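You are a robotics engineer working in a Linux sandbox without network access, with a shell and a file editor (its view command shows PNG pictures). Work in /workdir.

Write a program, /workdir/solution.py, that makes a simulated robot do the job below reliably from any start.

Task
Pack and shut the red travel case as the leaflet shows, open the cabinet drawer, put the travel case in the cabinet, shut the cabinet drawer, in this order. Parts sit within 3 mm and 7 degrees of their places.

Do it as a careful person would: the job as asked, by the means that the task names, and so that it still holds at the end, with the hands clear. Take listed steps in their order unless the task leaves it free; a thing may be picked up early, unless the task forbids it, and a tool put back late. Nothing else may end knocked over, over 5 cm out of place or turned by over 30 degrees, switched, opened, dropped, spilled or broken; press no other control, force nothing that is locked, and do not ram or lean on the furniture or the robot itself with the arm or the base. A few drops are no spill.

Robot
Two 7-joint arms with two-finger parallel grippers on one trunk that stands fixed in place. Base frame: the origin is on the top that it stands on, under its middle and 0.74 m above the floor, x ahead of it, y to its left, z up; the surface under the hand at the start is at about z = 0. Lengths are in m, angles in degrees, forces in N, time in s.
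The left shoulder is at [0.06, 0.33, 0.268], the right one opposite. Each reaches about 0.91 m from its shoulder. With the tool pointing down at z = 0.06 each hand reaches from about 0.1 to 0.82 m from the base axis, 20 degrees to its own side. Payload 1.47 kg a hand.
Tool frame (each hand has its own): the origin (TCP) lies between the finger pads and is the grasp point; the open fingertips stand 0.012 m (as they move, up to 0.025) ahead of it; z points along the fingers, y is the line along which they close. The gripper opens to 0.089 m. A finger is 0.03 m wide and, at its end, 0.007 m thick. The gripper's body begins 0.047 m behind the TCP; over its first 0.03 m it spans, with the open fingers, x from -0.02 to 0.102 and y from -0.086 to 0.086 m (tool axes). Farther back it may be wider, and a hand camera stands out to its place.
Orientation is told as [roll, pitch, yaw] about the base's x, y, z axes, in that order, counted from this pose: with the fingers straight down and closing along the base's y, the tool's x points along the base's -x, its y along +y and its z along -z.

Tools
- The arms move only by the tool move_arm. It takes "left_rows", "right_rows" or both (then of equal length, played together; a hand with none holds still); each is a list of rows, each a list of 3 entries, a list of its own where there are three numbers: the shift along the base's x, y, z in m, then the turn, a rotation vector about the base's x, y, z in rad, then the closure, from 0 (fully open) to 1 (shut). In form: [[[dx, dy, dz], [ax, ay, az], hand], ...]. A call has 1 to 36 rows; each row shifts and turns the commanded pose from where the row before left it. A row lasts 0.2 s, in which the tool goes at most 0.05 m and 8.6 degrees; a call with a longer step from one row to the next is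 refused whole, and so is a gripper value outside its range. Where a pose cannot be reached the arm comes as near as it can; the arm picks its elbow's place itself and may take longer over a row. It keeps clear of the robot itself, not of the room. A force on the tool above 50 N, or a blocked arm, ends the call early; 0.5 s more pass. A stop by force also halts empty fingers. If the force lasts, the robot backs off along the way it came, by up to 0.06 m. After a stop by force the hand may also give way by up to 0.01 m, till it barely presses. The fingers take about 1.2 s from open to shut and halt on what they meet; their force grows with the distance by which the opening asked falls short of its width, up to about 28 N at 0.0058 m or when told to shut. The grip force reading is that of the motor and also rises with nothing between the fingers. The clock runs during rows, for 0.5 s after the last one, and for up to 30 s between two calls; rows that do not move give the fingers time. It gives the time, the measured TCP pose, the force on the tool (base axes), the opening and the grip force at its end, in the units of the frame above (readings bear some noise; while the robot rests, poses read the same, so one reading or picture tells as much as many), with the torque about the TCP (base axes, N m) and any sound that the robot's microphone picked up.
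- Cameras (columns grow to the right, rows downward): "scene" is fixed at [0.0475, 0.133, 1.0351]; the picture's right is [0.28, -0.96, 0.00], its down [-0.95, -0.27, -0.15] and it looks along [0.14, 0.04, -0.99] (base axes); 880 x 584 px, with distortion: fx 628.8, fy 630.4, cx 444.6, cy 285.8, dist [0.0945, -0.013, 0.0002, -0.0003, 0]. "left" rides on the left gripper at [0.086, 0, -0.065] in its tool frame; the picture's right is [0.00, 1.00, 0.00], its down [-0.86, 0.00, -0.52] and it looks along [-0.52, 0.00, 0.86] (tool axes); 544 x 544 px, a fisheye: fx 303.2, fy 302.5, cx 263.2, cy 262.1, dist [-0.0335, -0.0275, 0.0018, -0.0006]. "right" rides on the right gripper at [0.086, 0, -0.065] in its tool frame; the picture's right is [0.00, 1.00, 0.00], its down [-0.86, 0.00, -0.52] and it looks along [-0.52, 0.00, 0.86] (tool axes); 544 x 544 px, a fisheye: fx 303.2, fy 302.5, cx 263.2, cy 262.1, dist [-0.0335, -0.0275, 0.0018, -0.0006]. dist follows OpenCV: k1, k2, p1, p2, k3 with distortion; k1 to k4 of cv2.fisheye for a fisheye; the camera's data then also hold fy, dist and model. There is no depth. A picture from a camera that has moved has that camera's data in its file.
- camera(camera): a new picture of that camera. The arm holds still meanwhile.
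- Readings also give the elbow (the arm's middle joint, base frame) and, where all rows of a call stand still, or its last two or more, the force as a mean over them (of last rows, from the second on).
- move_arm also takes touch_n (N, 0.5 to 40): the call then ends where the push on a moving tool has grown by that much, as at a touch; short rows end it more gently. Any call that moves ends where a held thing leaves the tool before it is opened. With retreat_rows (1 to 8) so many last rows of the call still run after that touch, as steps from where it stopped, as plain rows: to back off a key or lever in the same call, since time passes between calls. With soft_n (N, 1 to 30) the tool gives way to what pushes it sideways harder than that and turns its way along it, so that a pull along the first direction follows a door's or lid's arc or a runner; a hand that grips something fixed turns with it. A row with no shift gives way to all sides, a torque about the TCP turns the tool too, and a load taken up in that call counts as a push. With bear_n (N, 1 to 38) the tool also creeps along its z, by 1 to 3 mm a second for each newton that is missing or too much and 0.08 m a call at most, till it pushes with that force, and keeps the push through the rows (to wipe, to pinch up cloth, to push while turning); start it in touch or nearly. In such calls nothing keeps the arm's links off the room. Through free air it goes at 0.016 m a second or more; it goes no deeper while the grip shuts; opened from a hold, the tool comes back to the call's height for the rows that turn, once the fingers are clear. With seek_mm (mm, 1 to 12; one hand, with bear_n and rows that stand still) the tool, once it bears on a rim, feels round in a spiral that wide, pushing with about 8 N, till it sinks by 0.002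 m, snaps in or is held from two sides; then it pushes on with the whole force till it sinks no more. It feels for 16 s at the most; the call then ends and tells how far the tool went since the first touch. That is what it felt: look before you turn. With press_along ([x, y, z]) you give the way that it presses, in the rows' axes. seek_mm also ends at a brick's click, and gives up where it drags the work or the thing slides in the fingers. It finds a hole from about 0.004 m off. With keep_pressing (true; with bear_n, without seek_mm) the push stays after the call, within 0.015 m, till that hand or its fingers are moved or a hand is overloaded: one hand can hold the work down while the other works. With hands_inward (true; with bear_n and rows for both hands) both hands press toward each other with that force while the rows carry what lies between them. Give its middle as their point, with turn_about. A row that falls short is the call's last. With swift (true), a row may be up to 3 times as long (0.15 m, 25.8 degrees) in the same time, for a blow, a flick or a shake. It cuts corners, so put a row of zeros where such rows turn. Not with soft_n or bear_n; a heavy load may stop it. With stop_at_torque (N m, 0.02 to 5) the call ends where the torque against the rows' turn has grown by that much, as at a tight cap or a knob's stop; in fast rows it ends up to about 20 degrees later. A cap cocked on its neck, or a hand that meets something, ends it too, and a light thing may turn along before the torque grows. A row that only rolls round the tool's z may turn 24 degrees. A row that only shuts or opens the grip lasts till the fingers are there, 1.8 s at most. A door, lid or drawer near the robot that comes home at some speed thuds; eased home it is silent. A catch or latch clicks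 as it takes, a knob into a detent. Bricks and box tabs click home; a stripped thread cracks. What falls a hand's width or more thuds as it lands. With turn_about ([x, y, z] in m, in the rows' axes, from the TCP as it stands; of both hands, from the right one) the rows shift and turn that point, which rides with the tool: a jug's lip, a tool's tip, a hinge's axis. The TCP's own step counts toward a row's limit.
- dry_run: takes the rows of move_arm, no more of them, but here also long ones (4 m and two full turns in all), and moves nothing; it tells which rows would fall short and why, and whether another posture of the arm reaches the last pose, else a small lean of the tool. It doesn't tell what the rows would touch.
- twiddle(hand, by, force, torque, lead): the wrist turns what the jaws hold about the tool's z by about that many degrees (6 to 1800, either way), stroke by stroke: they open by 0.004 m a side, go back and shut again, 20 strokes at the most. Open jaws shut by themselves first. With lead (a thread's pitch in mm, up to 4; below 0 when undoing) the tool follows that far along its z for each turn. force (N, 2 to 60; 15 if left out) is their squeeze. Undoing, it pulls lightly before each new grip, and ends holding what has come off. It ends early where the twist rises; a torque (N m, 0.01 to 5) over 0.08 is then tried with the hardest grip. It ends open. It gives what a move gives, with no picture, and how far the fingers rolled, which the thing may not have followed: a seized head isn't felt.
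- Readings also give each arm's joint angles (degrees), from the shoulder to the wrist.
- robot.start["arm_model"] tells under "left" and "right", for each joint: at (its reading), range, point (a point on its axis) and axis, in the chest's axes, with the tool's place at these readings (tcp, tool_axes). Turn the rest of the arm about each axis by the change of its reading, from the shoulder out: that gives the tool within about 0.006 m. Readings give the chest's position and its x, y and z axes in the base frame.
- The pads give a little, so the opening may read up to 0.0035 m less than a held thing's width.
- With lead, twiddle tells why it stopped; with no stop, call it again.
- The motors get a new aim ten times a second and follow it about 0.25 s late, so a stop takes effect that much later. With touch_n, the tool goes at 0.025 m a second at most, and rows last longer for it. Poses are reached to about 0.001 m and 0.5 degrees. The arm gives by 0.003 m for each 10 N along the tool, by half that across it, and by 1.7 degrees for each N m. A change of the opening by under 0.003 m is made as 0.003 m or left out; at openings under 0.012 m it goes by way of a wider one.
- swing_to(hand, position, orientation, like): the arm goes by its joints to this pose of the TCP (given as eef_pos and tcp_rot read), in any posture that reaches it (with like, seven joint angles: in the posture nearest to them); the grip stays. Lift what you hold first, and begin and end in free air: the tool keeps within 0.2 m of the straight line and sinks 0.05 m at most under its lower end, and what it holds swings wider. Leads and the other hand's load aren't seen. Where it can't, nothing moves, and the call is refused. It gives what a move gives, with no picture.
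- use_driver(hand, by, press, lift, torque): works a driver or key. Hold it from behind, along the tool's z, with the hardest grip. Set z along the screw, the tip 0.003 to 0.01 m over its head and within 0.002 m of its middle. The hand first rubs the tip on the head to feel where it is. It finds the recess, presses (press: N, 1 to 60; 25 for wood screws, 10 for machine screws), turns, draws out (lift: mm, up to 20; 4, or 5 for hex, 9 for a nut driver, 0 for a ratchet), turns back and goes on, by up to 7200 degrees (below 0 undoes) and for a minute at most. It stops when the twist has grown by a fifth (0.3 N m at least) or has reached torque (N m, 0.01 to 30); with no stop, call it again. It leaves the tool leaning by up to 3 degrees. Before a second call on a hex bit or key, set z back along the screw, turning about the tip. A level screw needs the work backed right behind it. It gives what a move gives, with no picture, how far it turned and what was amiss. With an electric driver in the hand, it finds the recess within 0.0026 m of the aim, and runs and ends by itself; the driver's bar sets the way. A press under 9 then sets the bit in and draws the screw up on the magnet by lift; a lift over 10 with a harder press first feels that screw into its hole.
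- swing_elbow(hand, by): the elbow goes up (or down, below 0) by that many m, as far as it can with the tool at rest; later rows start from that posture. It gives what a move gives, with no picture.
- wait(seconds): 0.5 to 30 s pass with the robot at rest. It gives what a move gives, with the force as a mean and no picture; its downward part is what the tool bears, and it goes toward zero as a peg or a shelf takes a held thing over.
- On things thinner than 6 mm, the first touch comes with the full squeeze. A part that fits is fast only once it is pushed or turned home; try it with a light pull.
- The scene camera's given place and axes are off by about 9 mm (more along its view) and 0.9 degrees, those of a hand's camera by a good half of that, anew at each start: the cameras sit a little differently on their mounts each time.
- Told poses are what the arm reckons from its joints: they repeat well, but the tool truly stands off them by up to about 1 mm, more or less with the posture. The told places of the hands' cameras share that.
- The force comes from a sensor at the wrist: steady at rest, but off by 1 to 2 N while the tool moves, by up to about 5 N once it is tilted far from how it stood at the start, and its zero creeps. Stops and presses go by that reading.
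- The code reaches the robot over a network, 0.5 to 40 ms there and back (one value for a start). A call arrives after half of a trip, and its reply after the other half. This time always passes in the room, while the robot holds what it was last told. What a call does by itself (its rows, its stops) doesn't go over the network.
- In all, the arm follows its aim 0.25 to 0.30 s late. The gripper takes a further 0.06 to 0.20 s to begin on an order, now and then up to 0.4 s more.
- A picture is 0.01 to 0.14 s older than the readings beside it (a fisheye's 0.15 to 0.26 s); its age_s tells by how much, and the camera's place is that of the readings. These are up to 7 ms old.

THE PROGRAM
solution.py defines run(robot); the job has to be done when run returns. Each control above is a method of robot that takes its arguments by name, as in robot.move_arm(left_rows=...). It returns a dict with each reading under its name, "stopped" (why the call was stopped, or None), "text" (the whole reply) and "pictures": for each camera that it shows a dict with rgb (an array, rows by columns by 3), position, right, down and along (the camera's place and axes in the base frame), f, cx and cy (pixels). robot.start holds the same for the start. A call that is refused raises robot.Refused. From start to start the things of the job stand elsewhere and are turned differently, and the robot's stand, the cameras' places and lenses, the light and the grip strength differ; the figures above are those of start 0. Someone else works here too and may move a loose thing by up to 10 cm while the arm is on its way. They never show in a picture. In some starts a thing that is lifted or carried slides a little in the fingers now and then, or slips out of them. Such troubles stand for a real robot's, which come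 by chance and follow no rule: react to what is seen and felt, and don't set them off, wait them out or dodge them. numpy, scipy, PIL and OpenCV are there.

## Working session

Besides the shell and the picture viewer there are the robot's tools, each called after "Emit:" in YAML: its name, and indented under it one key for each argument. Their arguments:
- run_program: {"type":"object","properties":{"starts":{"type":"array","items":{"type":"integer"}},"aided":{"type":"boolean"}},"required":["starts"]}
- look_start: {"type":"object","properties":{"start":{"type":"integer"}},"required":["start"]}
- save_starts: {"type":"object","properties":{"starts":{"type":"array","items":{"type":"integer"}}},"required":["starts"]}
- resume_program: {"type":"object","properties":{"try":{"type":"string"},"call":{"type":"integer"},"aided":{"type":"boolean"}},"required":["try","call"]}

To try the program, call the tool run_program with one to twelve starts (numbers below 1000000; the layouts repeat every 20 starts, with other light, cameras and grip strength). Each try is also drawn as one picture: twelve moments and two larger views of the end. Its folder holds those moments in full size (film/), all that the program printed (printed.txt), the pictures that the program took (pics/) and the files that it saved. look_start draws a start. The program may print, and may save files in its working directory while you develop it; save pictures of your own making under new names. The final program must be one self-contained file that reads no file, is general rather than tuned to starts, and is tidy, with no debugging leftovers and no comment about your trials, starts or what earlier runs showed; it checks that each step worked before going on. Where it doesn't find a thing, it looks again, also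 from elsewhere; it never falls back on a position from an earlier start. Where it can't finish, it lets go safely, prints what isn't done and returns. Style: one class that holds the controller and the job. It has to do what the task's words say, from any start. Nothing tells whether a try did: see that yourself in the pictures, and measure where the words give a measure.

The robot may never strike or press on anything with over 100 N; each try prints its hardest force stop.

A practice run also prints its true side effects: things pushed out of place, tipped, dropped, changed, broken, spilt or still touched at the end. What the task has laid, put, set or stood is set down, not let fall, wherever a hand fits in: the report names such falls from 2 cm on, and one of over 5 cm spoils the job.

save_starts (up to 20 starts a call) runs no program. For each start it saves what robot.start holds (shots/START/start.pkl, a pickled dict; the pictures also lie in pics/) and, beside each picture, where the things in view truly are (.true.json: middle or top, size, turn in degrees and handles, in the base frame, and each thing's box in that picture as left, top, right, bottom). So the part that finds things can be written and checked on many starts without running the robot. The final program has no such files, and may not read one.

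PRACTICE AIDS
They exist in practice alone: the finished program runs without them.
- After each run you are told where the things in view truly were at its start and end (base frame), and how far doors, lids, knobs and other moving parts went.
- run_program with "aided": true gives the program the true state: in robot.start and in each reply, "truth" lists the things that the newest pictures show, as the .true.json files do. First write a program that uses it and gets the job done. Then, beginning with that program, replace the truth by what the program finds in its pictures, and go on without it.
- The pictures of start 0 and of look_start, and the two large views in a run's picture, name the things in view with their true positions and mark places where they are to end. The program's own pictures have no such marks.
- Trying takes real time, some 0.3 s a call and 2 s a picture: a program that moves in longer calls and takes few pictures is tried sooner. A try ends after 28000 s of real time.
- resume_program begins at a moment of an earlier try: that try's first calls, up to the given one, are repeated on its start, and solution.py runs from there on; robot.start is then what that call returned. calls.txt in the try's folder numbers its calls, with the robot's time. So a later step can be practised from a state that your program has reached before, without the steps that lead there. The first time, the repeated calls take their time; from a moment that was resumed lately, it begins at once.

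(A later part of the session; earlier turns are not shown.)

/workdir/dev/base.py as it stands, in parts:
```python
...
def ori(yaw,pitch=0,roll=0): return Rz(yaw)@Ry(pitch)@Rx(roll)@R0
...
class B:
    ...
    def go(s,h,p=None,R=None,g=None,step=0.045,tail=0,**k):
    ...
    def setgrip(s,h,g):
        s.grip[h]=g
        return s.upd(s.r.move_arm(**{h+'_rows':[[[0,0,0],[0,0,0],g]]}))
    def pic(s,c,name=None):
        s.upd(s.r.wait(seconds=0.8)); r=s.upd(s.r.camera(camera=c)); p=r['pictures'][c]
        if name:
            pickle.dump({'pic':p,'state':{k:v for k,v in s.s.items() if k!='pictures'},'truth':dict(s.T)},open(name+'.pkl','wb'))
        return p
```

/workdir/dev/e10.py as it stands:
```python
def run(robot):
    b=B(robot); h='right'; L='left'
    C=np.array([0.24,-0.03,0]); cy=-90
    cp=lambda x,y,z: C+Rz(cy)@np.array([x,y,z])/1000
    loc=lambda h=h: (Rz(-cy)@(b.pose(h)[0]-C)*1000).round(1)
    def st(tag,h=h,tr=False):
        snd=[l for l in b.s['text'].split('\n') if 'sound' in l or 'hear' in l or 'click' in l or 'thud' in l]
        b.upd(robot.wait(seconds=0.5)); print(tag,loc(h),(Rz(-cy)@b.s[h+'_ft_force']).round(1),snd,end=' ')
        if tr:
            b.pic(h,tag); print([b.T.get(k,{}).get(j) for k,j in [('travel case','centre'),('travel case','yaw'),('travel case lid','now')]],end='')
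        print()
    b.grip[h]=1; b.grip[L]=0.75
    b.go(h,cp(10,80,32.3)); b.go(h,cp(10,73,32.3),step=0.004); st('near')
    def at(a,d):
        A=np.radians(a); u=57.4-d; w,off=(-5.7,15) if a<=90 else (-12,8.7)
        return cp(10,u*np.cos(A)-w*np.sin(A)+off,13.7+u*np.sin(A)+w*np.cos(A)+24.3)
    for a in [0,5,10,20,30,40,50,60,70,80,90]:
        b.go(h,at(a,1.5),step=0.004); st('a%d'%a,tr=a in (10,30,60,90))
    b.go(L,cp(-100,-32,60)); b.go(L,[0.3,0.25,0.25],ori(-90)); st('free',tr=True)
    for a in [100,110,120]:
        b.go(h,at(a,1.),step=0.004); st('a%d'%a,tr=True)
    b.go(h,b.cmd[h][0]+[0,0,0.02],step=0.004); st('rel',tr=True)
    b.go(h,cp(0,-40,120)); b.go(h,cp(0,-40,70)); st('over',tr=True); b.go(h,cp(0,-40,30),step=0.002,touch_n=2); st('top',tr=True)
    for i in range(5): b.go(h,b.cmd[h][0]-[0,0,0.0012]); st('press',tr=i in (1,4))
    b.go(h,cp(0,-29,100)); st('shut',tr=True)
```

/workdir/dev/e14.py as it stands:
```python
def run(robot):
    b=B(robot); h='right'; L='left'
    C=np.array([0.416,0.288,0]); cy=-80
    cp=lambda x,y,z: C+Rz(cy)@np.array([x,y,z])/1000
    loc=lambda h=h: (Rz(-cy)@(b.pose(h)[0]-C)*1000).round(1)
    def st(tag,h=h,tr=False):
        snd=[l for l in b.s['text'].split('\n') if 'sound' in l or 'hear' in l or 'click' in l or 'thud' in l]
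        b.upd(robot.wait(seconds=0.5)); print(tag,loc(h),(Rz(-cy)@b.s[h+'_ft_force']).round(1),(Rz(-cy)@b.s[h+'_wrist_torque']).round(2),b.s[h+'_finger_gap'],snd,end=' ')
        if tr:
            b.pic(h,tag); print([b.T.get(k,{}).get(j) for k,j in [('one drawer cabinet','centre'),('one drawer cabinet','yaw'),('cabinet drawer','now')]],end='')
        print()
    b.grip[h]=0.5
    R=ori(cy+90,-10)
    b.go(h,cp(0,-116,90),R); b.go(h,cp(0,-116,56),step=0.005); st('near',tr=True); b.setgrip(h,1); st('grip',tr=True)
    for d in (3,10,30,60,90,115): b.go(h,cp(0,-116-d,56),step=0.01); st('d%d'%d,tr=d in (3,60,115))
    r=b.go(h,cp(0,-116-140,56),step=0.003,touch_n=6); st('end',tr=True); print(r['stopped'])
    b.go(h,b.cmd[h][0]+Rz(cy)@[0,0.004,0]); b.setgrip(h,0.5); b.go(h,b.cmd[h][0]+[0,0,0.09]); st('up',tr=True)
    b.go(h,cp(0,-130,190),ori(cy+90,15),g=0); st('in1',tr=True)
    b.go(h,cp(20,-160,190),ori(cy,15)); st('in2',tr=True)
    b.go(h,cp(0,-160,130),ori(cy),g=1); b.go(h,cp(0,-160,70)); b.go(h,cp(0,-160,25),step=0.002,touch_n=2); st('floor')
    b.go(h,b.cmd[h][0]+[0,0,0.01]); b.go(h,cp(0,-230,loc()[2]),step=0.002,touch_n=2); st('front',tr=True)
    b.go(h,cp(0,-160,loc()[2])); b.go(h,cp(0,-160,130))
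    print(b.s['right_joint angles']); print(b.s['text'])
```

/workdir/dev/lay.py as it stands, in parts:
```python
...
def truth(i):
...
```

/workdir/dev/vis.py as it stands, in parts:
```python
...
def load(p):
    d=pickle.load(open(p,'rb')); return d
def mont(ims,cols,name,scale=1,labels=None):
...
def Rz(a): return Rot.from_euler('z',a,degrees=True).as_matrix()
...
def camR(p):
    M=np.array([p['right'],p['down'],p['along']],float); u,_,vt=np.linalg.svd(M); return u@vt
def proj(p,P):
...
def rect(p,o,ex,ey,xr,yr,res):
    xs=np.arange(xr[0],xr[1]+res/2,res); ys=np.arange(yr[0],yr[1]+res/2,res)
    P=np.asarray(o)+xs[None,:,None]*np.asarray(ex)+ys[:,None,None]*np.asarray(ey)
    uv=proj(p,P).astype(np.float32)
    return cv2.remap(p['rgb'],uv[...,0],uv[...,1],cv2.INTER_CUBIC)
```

View /workdir/v/a.png

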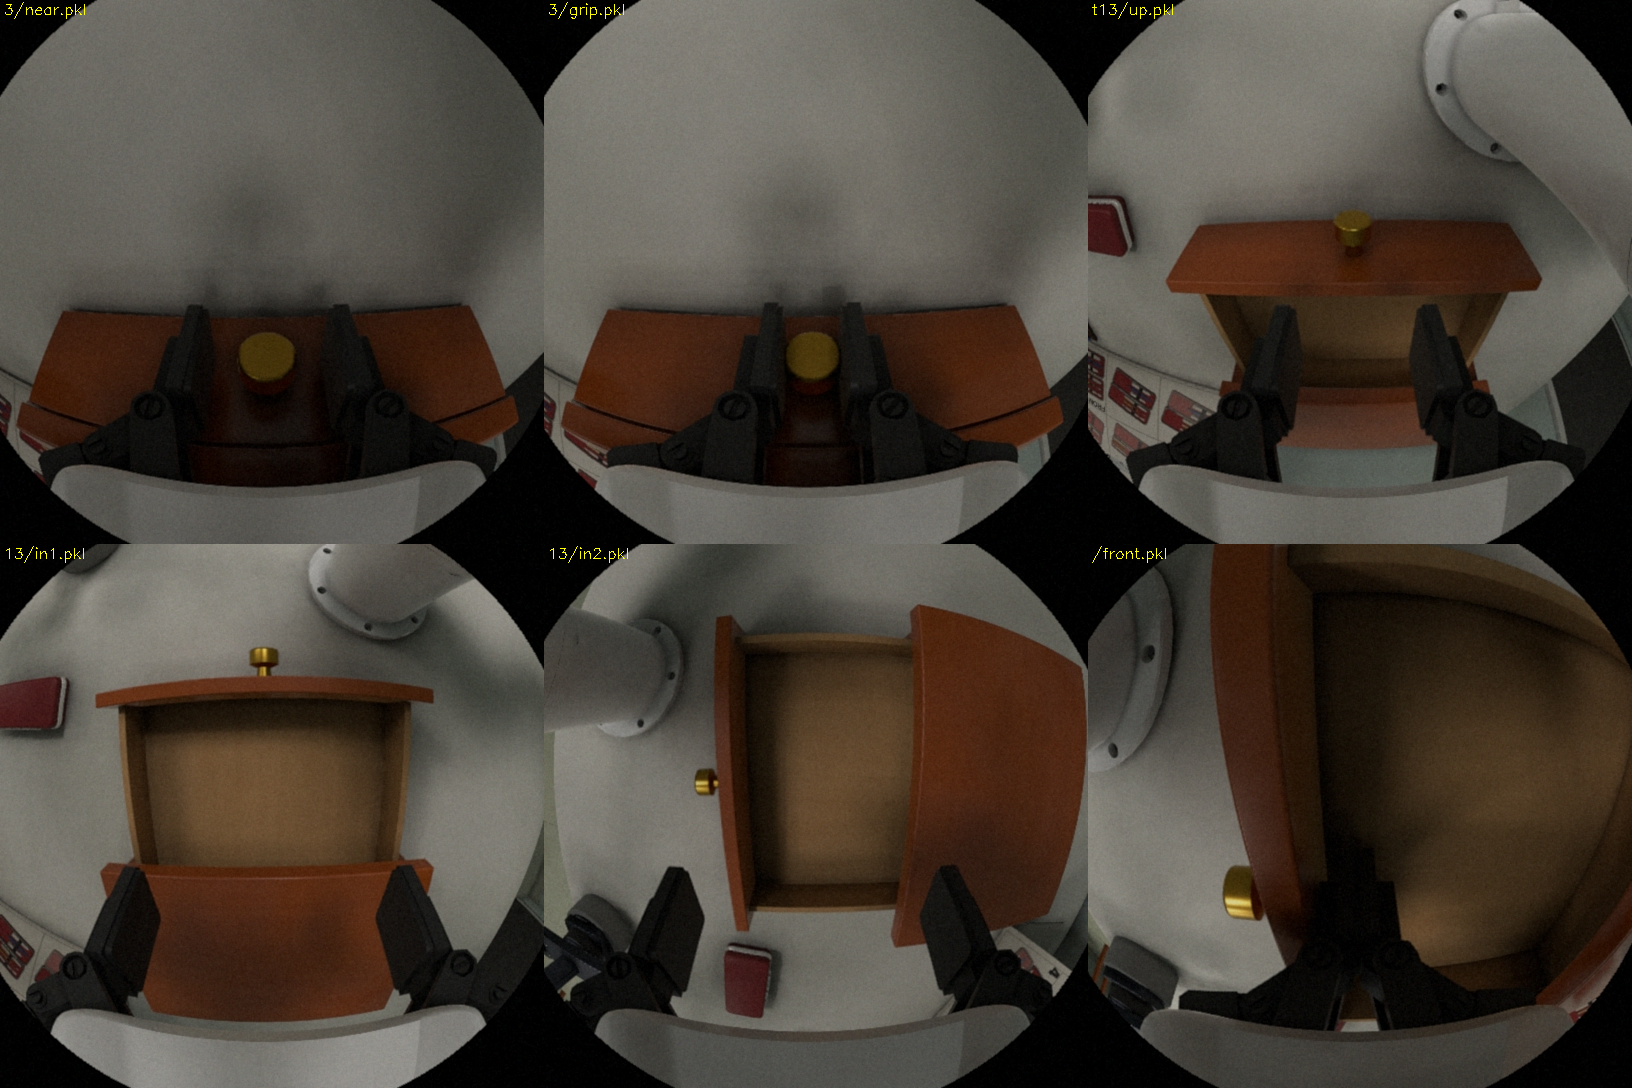

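```bash
cd /workdir
grep -n "fing" dev/e*.py | head; python3 - <<'E'
import sys; sys.path.insert(0,'dev')
from vis import *
R0=np.diag([-1.,1.,-1.])
ims=[]
for n in ['fing0','fing50','fing70','fing100']:
    d=load(f'runs/005_start1/{n}.pkl'); s=d['state']; p=d['pic']
    h='right' if np.linalg.norm(np.array(p['position'])-s['left_eef_pos'])<0.12 else 'left'
    R=Rot.from_euler('xyz',s[h+'_tcp_rot'],degrees=True).as_matrix()@R0; o=np.array(s[h+'_eef_pos'])
    print(h,s[h+'_finger_gap'],(np.array(p['position'])-o)@R)
    x=np.sign(((np.array(p['position'])-o)@R)[0])*0.012
    im=rect(p,o+R[:,0]*x,R[:,1],R[:,2],(-.1,.1),(-.12,.04),0.00025).astype(float)
    im=np.uint8(255*(im/255)**0.5)
    for k in range(0,801,40): im[:,k:k+1]=im[:,k:k+1]*0.6+np.array([0,100,0])*(1 if k!=400 else 0)
    for k in range(0,641,40): im[k:k+1]=im[k:k+1]*0.6+np.array([0,100,0])*(1 if k!=480 else 0)
    ims.append(im)
mont(ims,2,'v/a.png')
E
```

```text
dev/e11.py:8:        b.upd(robot.wait(seconds=0.5)); print(tag,loc(h),(Rz(-cy)@b.s[h+'_ft_force']).round(1),(Rz(-cy)@b.s[h+'_wrist_torque']).round(2),b.s[h+'_finger_gap'],snd,end=' ')
dev/e12.py:8:        b.upd(robot.wait(seconds=0.5)); print(tag,loc(h),(Rz(-cy)@b.s[h+'_ft_force']).round(1),(Rz(-cy)@b.s[h+'_wrist_torque']).round(2),b.s[h+'_finger_gap'],snd,end=' ')
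dev/e13.py:8:        b.upd(robot.wait(seconds=0.5)); print(tag,loc(h),(Rz(-cy)@b.s[h+'_ft_force']).round(1),(Rz(-cy)@b.s[h+'_wrist_torque']).round(2),b.s[h+'_finger_gap'],snd,end=' ')
dev/e14.py:8:        b.upd(robot.wait(seconds=0.5)); print(tag,loc(h),(Rz(-cy)@b.s[h+'_ft_force']).round(1),(Rz(-cy)@b.s[h+'_wrist_torque']).round(2),b.s[h+'_finger_gap'],snd,end=' ')
dev/e2.py:30:        b.go(h,p-[0,0,0.028]); b.pic(h,'fing%d'%(g*100))
dev/e8.py:9:        b.upd(robot.wait(seconds=0.5)); print(tag,loc(h),(Rz(-cy)@b.s[h+'_ft_force']).round(1),b.s[h+'_finger_gap'],snd,end=' ')
left 0.0888 [ 0.188  -0.2508  0.2037]
left 0.0888 [ 0.1884 -0.2516  0.2034]
left 0.0888 [ 0.1876 -0.2511  0.2031]
left 0.0888 [ 0.1885 -0.2506  0.2033]
```

View /workdir/v/a.png

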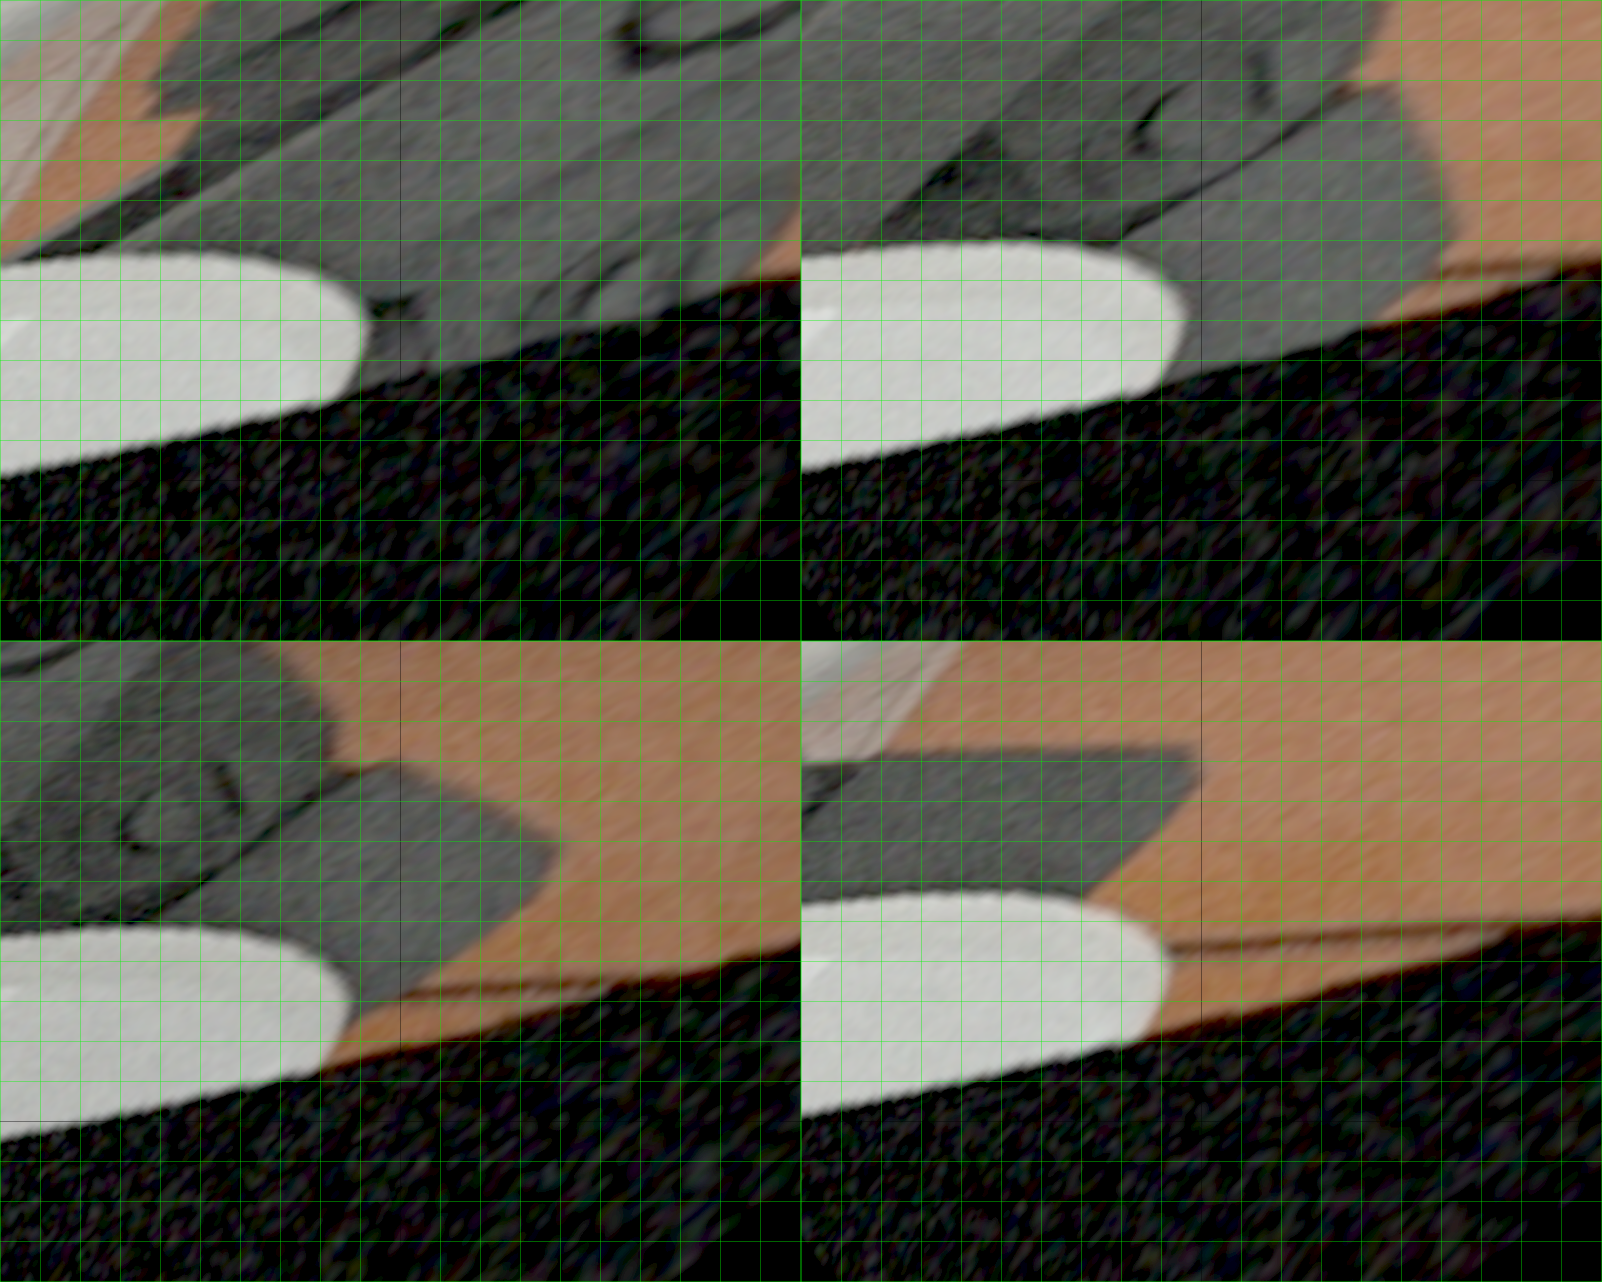

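```bash
cd /workdir && tail -1 runs/018_start13/calls.txt && python3 - <<'E'
s=open('/workdir/dev/e14.py').read()
i=s.index("    b.grip[h]=0.5")
s=s[:i]+'''    b.grip[h]=1
    b.pic(h)
    for g,z in ((0.28,52),(0.28,58),(0.36,52)):
        b.go(h,cp(0,-163,130),ori(cy),g=g); b.setgrip(h,g); b.go(h,cp(0,-163,90)); b.go(h,cp(0,-163,z),step=0.003,touch_n=2); st('down')
        z=loc()[2]
        b.go(h,cp(0,-130,z),step=0.001,touch_n=1.5); st('cab')
        b.go(h,cp(0,-163,z)); b.go(h,cp(0,-190,z),step=0.001,touch_n=1.5); st('front'); b.go(h,cp(0,-163,z))
    b.go(h,cp(0,-163,130)); P=np.array([0.223,-0.027,0])
    b.go(h,P+[0,0,0.13],ori(-89),g=0.1); b.go(h,P+[0,0,0.045]); b.setgrip(h,0.25); b.go(h,P+[0,0,0.027],step=0.005); b.setgrip(h,1); st('grip',tr=True)
    b.go(h,P+[0,0,0.125],step=0.02); st('up',tr=True); b.go(h,cp(0,-163,125),ori(cy)); st('over',tr=True); print(b.T['travel case'],b.T['travel case lid'])
    b.go(h,cp(0,-163,65),step=0.01); b.go(h,cp(0,-163,40),step=0.002,touch_n=2); st('down',tr=True); b.setgrip(h,0.28); b.go(h,cp(0,-163,140),step=0.01); st('up2',tr=True); print(b.T['travel case'])
    b.go(h,cp(0,-265,130),ori(cy+90,-10),g=1); b.go(h,cp(0,-280,130)); b.go(h,cp(0,-280,60)); b.go(h,cp(0,-150,60),step=0.01); st('push',tr=True); b.go(h,cp(0,-120,60),step=0.002,touch_n=5); st('shut',tr=True); print(b.s['text'][-400:])
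    b.go(h,cp(0,-160,60));b.go(h,cp(0,-160,160))
'''
open('/workdir/dev/e15.py','w').write(s)
E
cat dev/base.py dev/e15.py > solution.py
```

```text
238 237.7 s move_arm
```

Emit:
resume_program:
  try: "018_start13"
  call: 238
  aided: true

```text
start 13: the program ran to its end; ended at 335 s after 75 calls; force stops 0; side effects: none; picture: runs/019_start13/film.png
truly, at the start (base frame, m): travel case middle [0.217, -0.016, 0.007], turned 0.0 degrees; knurled cuticle pusher middle [0.36, -0.211, 0.02], turned -95.0 degrees; brass ear pick middle [0.456, -0.22, 0.02], turned -95.0 degrees; pocket nail file middle [0.392, -0.214, 0.02], turned -95.0 degrees; fingernail clipper middle [0.328, -0.208, 0.021], turned -95.0 degrees; slant tweezers middle [0.488, -0.222, 0.021], turned -95.0 degrees; toenail clipper middle [0.424, -0.217, 0.022], turned -95.0 degrees; cabinet drawer middle [0.388, 0.283, 0.034], slid to 0.0 (shut 0.0, open 0.135); one drawer cabinet middle [0.416, 0.288, 0.046], turned -80.0 degrees; tool rest middle [0.408, -0.215, 0.009], turned -95.0 degrees; travel case lid middle [0.217, 0.042, 0.004], turned to 180.0 degrees (shut 0.0, open 180.0); knurled cuticle pusher elastic middle [0.195, 0.058, 0.009], slid to -0.0 (shut 0.0, open 0.004); brass ear pick elastic middle [0.195, 0.042, 0.009], slid to -0.0 (shut 0.0, open 0.004); manicure leaflet middle [0.643, -0.111, 0.133], turned -95.0 degrees; pocket nail file elastic middle [0.195, 0.025, 0.009], slid to -0.0 (shut 0.0, open 0.004); toenail clipper elastic middle [0.195, -0.032, 0.008], slid to -0.0 (shut 0.0, open 0.004)
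truly, at the end (base frame, m): travel case middle [0.259, 0.258, 0.03], turned -80.0 degrees; knurled cuticle pusher middle [0.36, -0.211, 0.02], turned -95.0 degrees; brass ear pick middle [0.456, -0.22, 0.02], turned -95.0 degrees; pocket nail file middle [0.392, -0.214, 0.02], turned -95.0 degrees; fingernail clipper middle [0.328, -0.208, 0.021], turned -95.0 degrees; slant tweezers middle [0.488, -0.222, 0.021], turned -95.0 degrees; toenail clipper middle [0.424, -0.217, 0.022], turned -95.0 degrees; cabinet drawer middle [0.274, 0.262, 0.034], slid to 0.116 (shut 0.0, open 0.135); cabinet top [0.281, 0.263, 0.023], turned -80.0 degrees; travel case lid middle [0.259, 0.258, 0.046], turned to -0.0 degrees (shut 0.0, open 180.0); one drawer cabinet middle [0.416, 0.288, 0.046], turned -80.0 degrees
truly, parts that move: cabinet drawer slides from 0 (shut) to 135 (open) mm: 0 at the start, 0 to 135 on the way, 116 at the end; travel case lid turns from 0 (shut) to 180 (open) degrees: 180 at the start, -0 to 180 on the way, -0 at the end; knurled cuticle pusher elastic slides from 0 (shut) to 4 (open) mm: -0 at the start, -0 to -0 on the way, -0 at the end; brass ear pick elastic slides from 0 (shut) to 4 (open) mm: -0 at the start, -0 to -0 on the way, -0 at the end; pocket nail file elastic slides from 0 (shut) to 4 (open) mm: -0 at the start, -0 to -0 on the way, -0 at the end; toenail clipper elastic slides from 0 (shut) to 4 (open) mm: -0 at the start, -0 to -0 on the way, -0 at the end
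cab [  -0.3 -154.7   57.2] [ 0.1 -0.   0.3] [-0.01  0.01  0.01] 0.0643 [] 
front [  -0.4 -167.6   57.6] [0.5 0.6 0.1] [-0.02  0.04  0.03] 0.0643 [] 
down [   0.2 -163.3   52.2] [0.2 0.1 0.3] [-0.01  0.03  0.01] 0.0564 [] 
cab [  -0.1 -157.7   51.9] [ 0.1 -0.1  0.4] [0.01 0.01 0.  ] 0.0564 [] 
front [   0.6 -169.6   52.9] [0.  0.  0.4] [-0.    0.03  0.  ] 0.0564 [] 
grip [ 276.9 -244.4   26.5] [ 0.2 -0.1  0.3] [0.02 0.03 0.02] 0.0561 [] [[0.416, 0.288, 0.046], -80.0, 0.135]
up [ 277.2 -243.9  124.4] [-0.  -0.1 -0.8] [ 0.01 -0.    0.01] 0.0561 [] [[0.416, 0.288, 0.046], -80.0, 0.135]
over [  -0.4 -162.5  124. ] [ 0.2  0.1 -0.7] [-0.02  0.03  0.01] 0.0561 [] [[0.416, 0.288, 0.046], -80.0, 0.135]
{'name': 'travel case', 'centre': [0.255, 0.259, 0.104], 'size': [0.14, 0.056, 0.013], 'yaw': -80.0, 'tilt': 0, 'foot_top_z': [0.097, 0.111]} {'name': 'travel case lid', 'centre': [0.255, 0.259, 0.12], 'handles': [[0.228, 0.254, 0.115]], 'moves': 'turns', 'axis': [-0.17, 0.99, 0.01], 'pivot': [0.284, 0.264, 0.111], 'now': 0.2, 'shut_open': [0.0, 180.0]}
down [  -0.1 -162.4   50.2] [-0.2  0.2  0.4] [-0.06 -0.04  0.01] 0.0561 [] [[0.416, 0.288, 0.046], -80.0, 0.135]
up2 [  -0.7 -163.8  140.4] [-0.1  0.1  0.2] [-0.02 -0.01  0.01] 0.0643 [] [[0.416, 0.288, 0.046], -80.0, 0.135]
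{'name': 'travel case', 'centre': [0.255, 0.258, 0.03], 'size': [0.14, 0.056, 0.013], 'yaw': -80.0, 'tilt': 0, 'foot_top_z': [0.023, 0.036]}
SHORT ['right hand out of reach, approached as far as the arm can: row 6 (row 6: the arm would meet the other arm; short by 0.009 m and 8.0 degrees)']
SHORT ['right hand out of reach, approached as far as the arm can: row 1 (row 1: the arm would meet the other arm; short by 0.038 m and 0.0 degrees)']
SHORT ['right hand out of reach, approached as far as the arm can: row 1 (row 1: the arm would meet the other arm; short by 0.036 m and 0.0 degrees)']
push [  -4.2 -149.2   72. ] [ 2.5 -3.6 16.5] [-0.23  0.19  0.07] 0.0 [] [[0.414, 0.288, 0.049], -80.0, 0.1297]
shut [  -4.9 -118.    75.5] [ 0.5 -2.7 18.4] [-0.19  0.2   0.04] 0.0 [] [[0.416, 0.288, 0.046], -80.0, 0.1014]
_rot: [2.8, -2.9, -44.9]
right_ft_force: [-2.3, -0.8, 18.2]
right_mean force: [-2.46, -0.86, 18.26]
right_wrist_torque: [0.17, 0.24, 0.03]
right_finger_gap: 0.0
right_grasp_force: 21.5
right_joint angles: [64.0, 43.3, 7.5, 80.6, -10.9, 55.4, -59.6]
right_elbow: [0.158, -0.112, 0.4451]
chest position: [-0.0, -0.0, 0.2679]
chest axes: [[1.0, 0.0, 0.0002], [0.0, 1.0, 0.0002], [-0.0002, -0.0002, 1.0]]
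```

```bash
cd /workdir && head -9 runs/019_start13/printed.txt; python3 - <<'E'
import sys; sys.path.insert(0,'dev')
from vis import *
fs=['runs/019_start13/%s.pkl'%n for n in 'grip down up2'.split()]
mont([load(f)['pic']['rgb'] for f in fs],3,'v/a.png',labels=[f[-10:] for f in fs])
E
```

```text
down [   0.6 -162.4   52.9] [ 0.2 -0.1  0.2] [0.02 0.04 0.02] 0.0643 [] 
cab [   0.1 -158.9   52.6] [ 0.  -0.4  0.3] [0.05 0.01 0.01] 0.0643 [] 
front [   0.8 -167.5   53.1] [-0.1  0.9  0. ] [-0.01  0.05 -0.01] 0.0643 [] 
down [  -0.5 -164.1   57.6] [-0.1  0.   0.4] [-0.02  0.    0.02] 0.0643 [] 
cab [  -0.3 -154.7   57.2] [ 0.1 -0.   0.3] [-0.01  0.01  0.01] 0.0643 [] 
front [  -0.4 -167.6   57.6] [0.5 0.6 0.1] [-0.02  0.04  0.03] 0.0643 [] 
down [   0.2 -163.3   52.2] [0.2 0.1 0.3] [-0.01  0.03  0.01] 0.0564 [] 
cab [  -0.1 -157.7   51.9] [ 0.1 -0.1  0.4] [0.01 0.01 0.  ] 0.0564 [] 
front [   0.6 -169.6   52.9] [0.  0.  0.4] [-0.    0.03  0.  ] 0.0564 [] 
```

View /workdir/runs/019_start13/film.png

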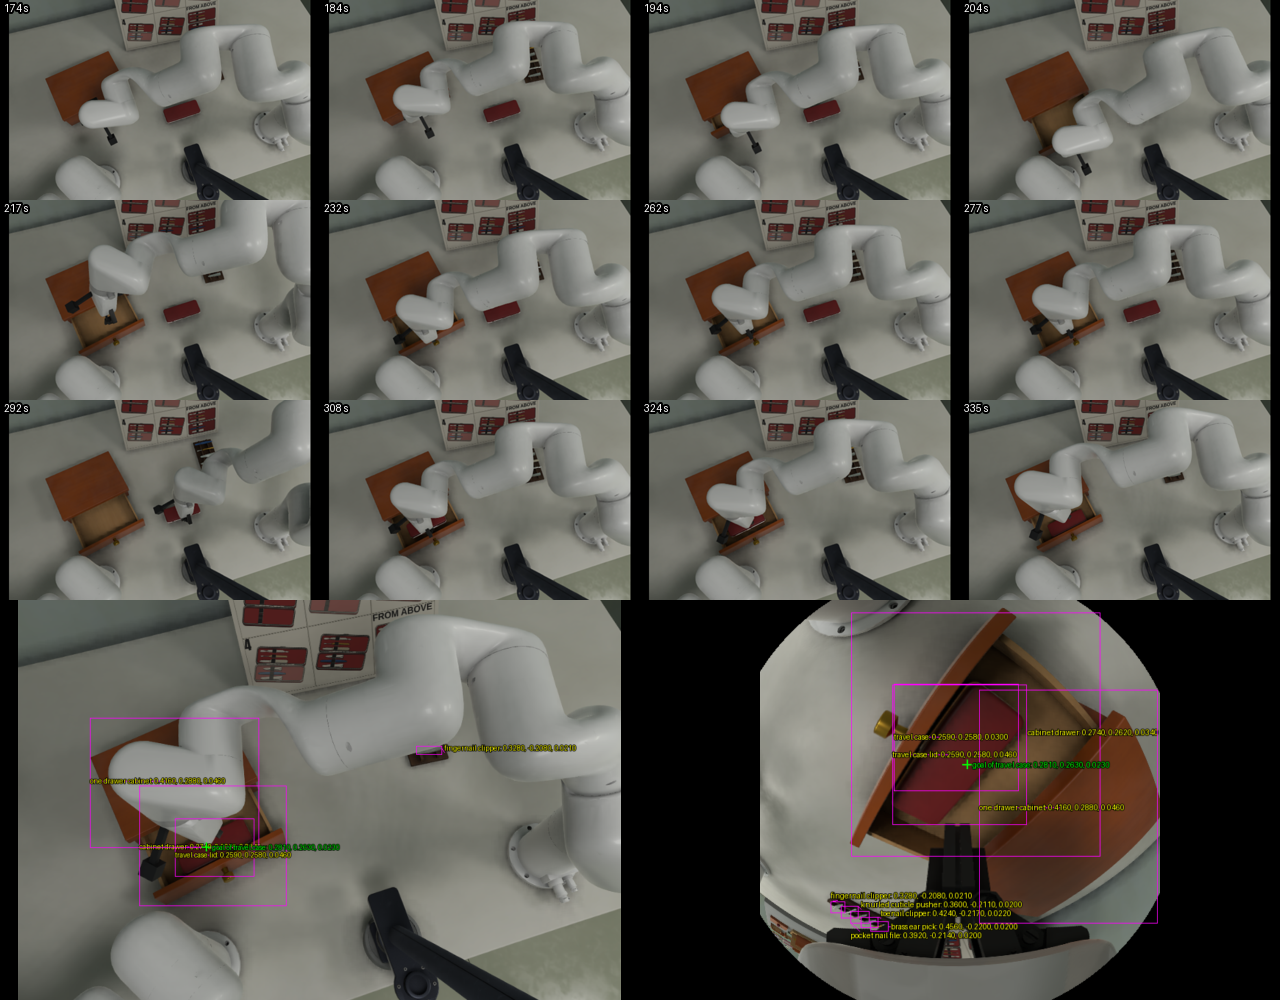

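```bash
cd /workdir
ls runs/004_start1/*.pkl runs/006_start1/*.pkl | xargs -n1 basename | tr '\n' ' '; python3 - <<'E'
import sys; sys.path.insert(0,'dev')
from vis import *
from lay import truth
o=truth(1)['rest']; print(o)
def corr(p,d):
    q=dict(p); R=camR(p); q['position']=np.array(p['position'])+d[:3]@R/1000
    R2=Rot.from_rotvec(np.radians(d[3:6])).as_matrix().T@R
    q['right'],q['down'],q['along']=R2; return q
ims=[]
for n in ['rack_a','rack_b','rack_c']:
    p=corr(load(f'runs/004_start1/{n}.pkl')['pic'],np.array([3,-2.8,7.7,-.3,-.15,.1]))
    print(n,(np.array(p['position'])-[o[0],o[1],0])@Rz(o[2]))
    R=Rz(o[2]); im=rect(p,[o[0],o[1],0.021],R[:,0],R[:,1],(-.05,.05),(-.11,.11),0.00018).astype(float)
    ims.append(np.uint8(255*(im/255)**0.7))
mont(ims,3,'v/a.png')
E
```

```text
case_far.pkl case_far2.pkl case_far3.pkl case_low.pkl case_obl.pkl case_side.pkl case_top.pkl case_top2.pkl rack_a.pkl rack_b.pkl rack_c.pkl rack_d.pkl rack_far.pkl rack_far2.pkl rack_far3.pkl c0.pkl c1.pkl c10.pkl c2.pkl c3.pkl c4.pkl c5.pkl c6.pkl c7.pkl c8.pkl c9.pkl d0.pkl g0.pkl g1.pkl g2.pkl g3.pkl g4.pkl [  0.2817  -0.2268 -59.    ]
rack_a [-0.0032  0.0487  0.1522]
rack_b [-0.004  -0.0457  0.1521]
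rack_c [-0.0822  0.0488  0.0815]
```

View /workdir/v/a.png

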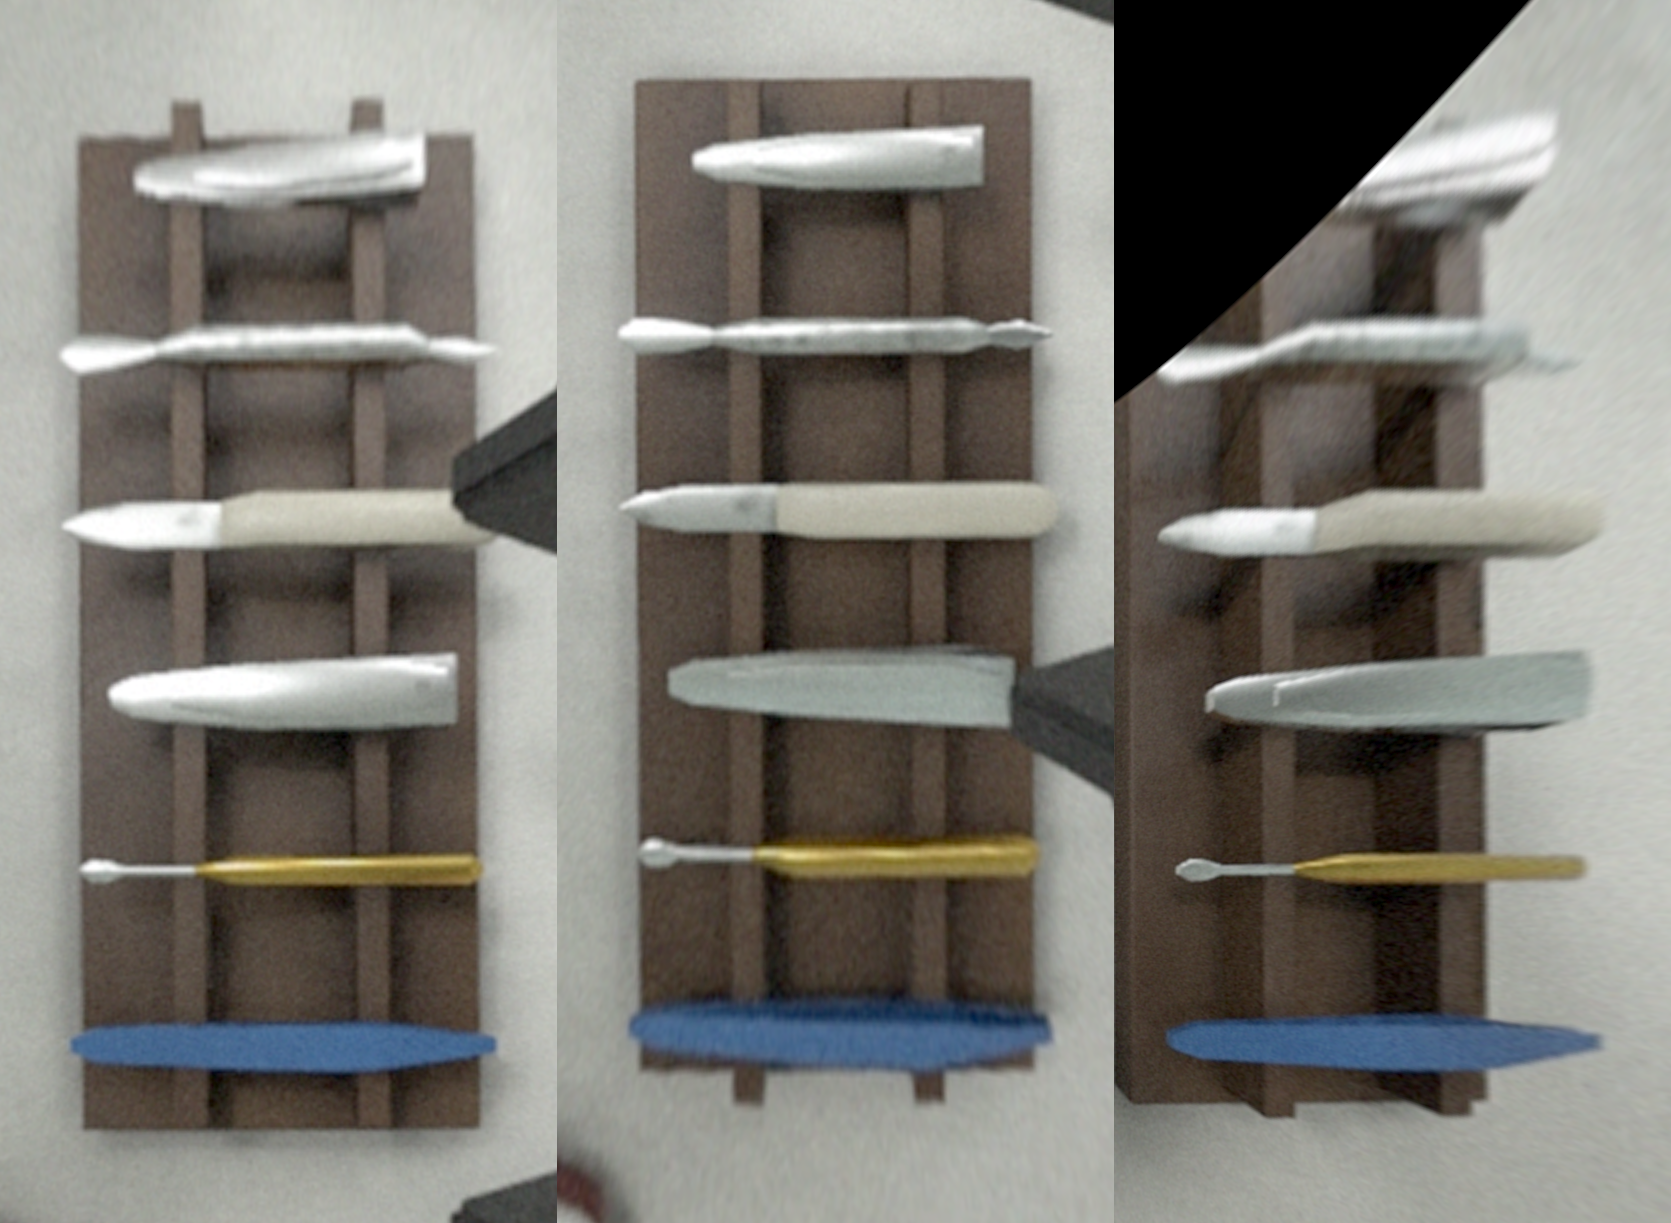

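```bash
cd /workdir && cat > dev/col.py <<'E'
import sys; sys.path.insert(0,'dev')
from vis import *
from lay import truth
S={}
for i in range(20):
    st=load(f'shots/{i}/start.pkl'); o=truth(i)
    for c,p in st['pictures'].items():
        if c=='scene': continue
        im=cv2.GaussianBlur(p['rgb'].astype(np.float32),(0,0),0.8)
        def samp(P):
            uv=proj(p,P); ok=np.hypot(uv[:,0]-p['cx'],uv[:,1]-p['cy'])<250; ok&=uv[:,1]<300
            u=np.int32(uv[ok]+.5); return im[u[:,1],u[:,0]]
        g=np.array([[x,y,0] for x in np.arange(.1,.6,.02) for y in np.arange(-.5,.6,.02)])
        w=np.median(samp(g),0); S.setdefault('white',[]).append(w[None])
        S.setdefault('table',[]).append(samp(g)/w)
        def add(n,k,pts):
            P=np.array(pts,float)/1000@Rz(o[k][2]).T+[o[k][0],o[k][1],0]; S.setdefault(n,[]).append(samp(P)/w)
        add('case','case',[[x,y,6] for x in range(0,50,8) for y in (-36,-28,-20,20,28,36)])
        add('rest','rest',[[x,y,6] for x in (-25,0,25) for y in (-64,-32,0,32,64)])
        add('cab','cab',[[x,y,92] for x in range(-110,111,20) for y in range(-75,76,15)])
        add('cabf','cab',[[x,-90,z] for x in (-100,-70,-40,40,70,100) for z in (30,50,70)])
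for n,v in S.items():
    v=np.vstack(v)+1e-3; L=np.log(v)
    f=np.c_[L[:,0]-L[:,1],L[:,1]-L[:,2],v.max(1)]
    print(n,len(v)); print(np.percentile(f,[2,10,30,50,70,90,98],axis=0).T.round(2))
ims=[]
for i in range(20):
    st=load(f'shots/{i}/start.pkl')
    if i%3==0: ims+= [st['pictures'][c]['rgb'] for c in ('left','right')]
mont(ims,5,'v/a.png',scale=0.6)
E
python3 dev/col.py
```

```text
white 40
[[ -0.04  -0.02   0.01   0.03   0.04   0.16   0.62]
 [  0.     0.05   0.08   0.09   0.11   0.15   0.49]
 [100.14 106.02 120.49 128.29 145.85 163.32 188.74]]
table 26038
[[-0.56 -0.05 -0.01  0.    0.08  0.66  0.99]
 [-0.37 -0.03 -0.01 -0.    0.01  0.55  0.75]
 [ 0.38  0.66  0.92  1.02  1.15  1.34  1.88]]
case 1157
[[ 0.43  0.92  0.98  1.02  1.05  1.1   1.16]
 [-0.48 -0.12 -0.1  -0.09 -0.08 -0.06 -0.04]
 [ 0.62  0.65  0.7   0.76  0.83  0.9   0.96]]
rest 251
[[-0.02  0.15  0.21  0.24  0.27  0.32  0.41]
 [-0.06  0.05  0.12  0.16  0.21  0.3   0.47]
 [ 0.15  0.21  0.29  0.32  0.36  0.42  1.  ]]
cab 2929
[[0.02 0.11 0.57 0.62 0.65 0.7  0.73]
 [0.11 0.36 0.5  0.56 0.63 0.77 0.94]
 [0.7  0.77 0.86 0.92 0.96 1.   1.03]]
cabf 349
[[-0.01  0.03  0.3   0.46  0.59  0.66  0.72]
 [-0.02  0.05  0.13  0.25  0.44  0.69  0.88]
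 [ 0.75  0.85  0.92  0.97  1.01  1.12  1.23]]
```

View /workdir/v/a.png

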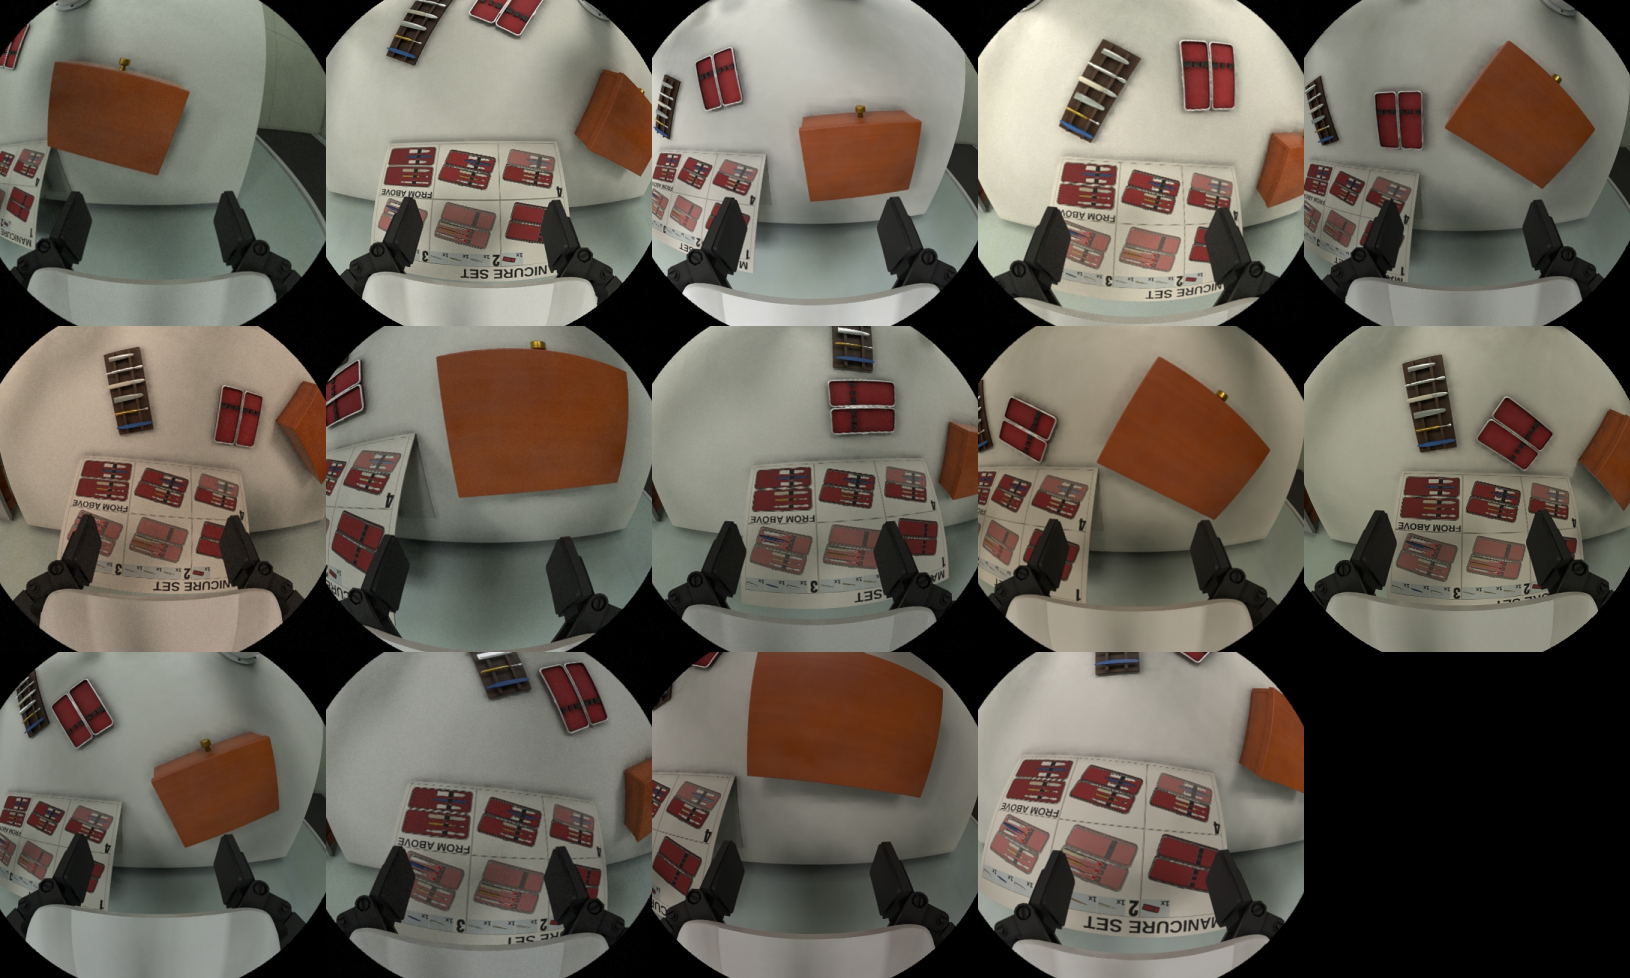

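```bash
cd /workdir && python3 - <<'E'
import sys; sys.path.insert(0,'dev')
from vis import *
from lay import truth
def corr(p,d):
    q=dict(p); R=camR(p); q['position']=np.array(p['position'])+d[:3]@R/1000
    R2=Rot.from_rotvec(np.radians(d[3:6])).as_matrix().T@R
    q['right'],q['down'],q['along']=R2; return q
o=truth(1)['leaf']; R=Rz(o[2])
p=corr(load('runs/005_start1/leaf_all.pkl')['pic'],np.array([3,-2.8,7.7,-.3,-.15,.1]))
up=R@[0,np.sin(np.radians(28)),np.cos(np.radians(28))]
im=rect(p,np.r_[o[:2],0]+R@[0,-.0965,0],R[:,0],-up,(-.25,.25),(-.32,.03),0.00065)
def grid(im,x0,y0,res,step):
    im=im.copy()
    for v in np.arange(-400,401,step):
        c=int(round((v-x0)/res)); r=int(round((v-y0)/res))
        if 0<=c<im.shape[1]: im[::3,c]=(0,255,0) if v else (0,0,255)
        if 0<=r<im.shape[0]: im[r,::3]=(0,255,0) if v else (0,0,255)
    return im
ims=[grid(im,-250,-320,.65,50)]
R=Rz(-80)
for n,z in (('in1',.092),('in2',.092),('in1',.078)):
    p=load(f'runs/018_start13/{n}.pkl')['pic']; print((np.array(p['position'])-[.416,.288,0])@R)
    ims.append(grid(rect(p,[.416,.288,z],R[:,0],-R[:,1],(-.2,.2),(-.11,.28),0.0007),-200,-110,.7,50))
mont(ims,2,'v/a.png')
E
```

```text
[ 0.0007 -0.1956  0.2731]
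[-0.0466 -0.1597  0.2729]
[ 0.0007 -0.1956  0.2731]
```

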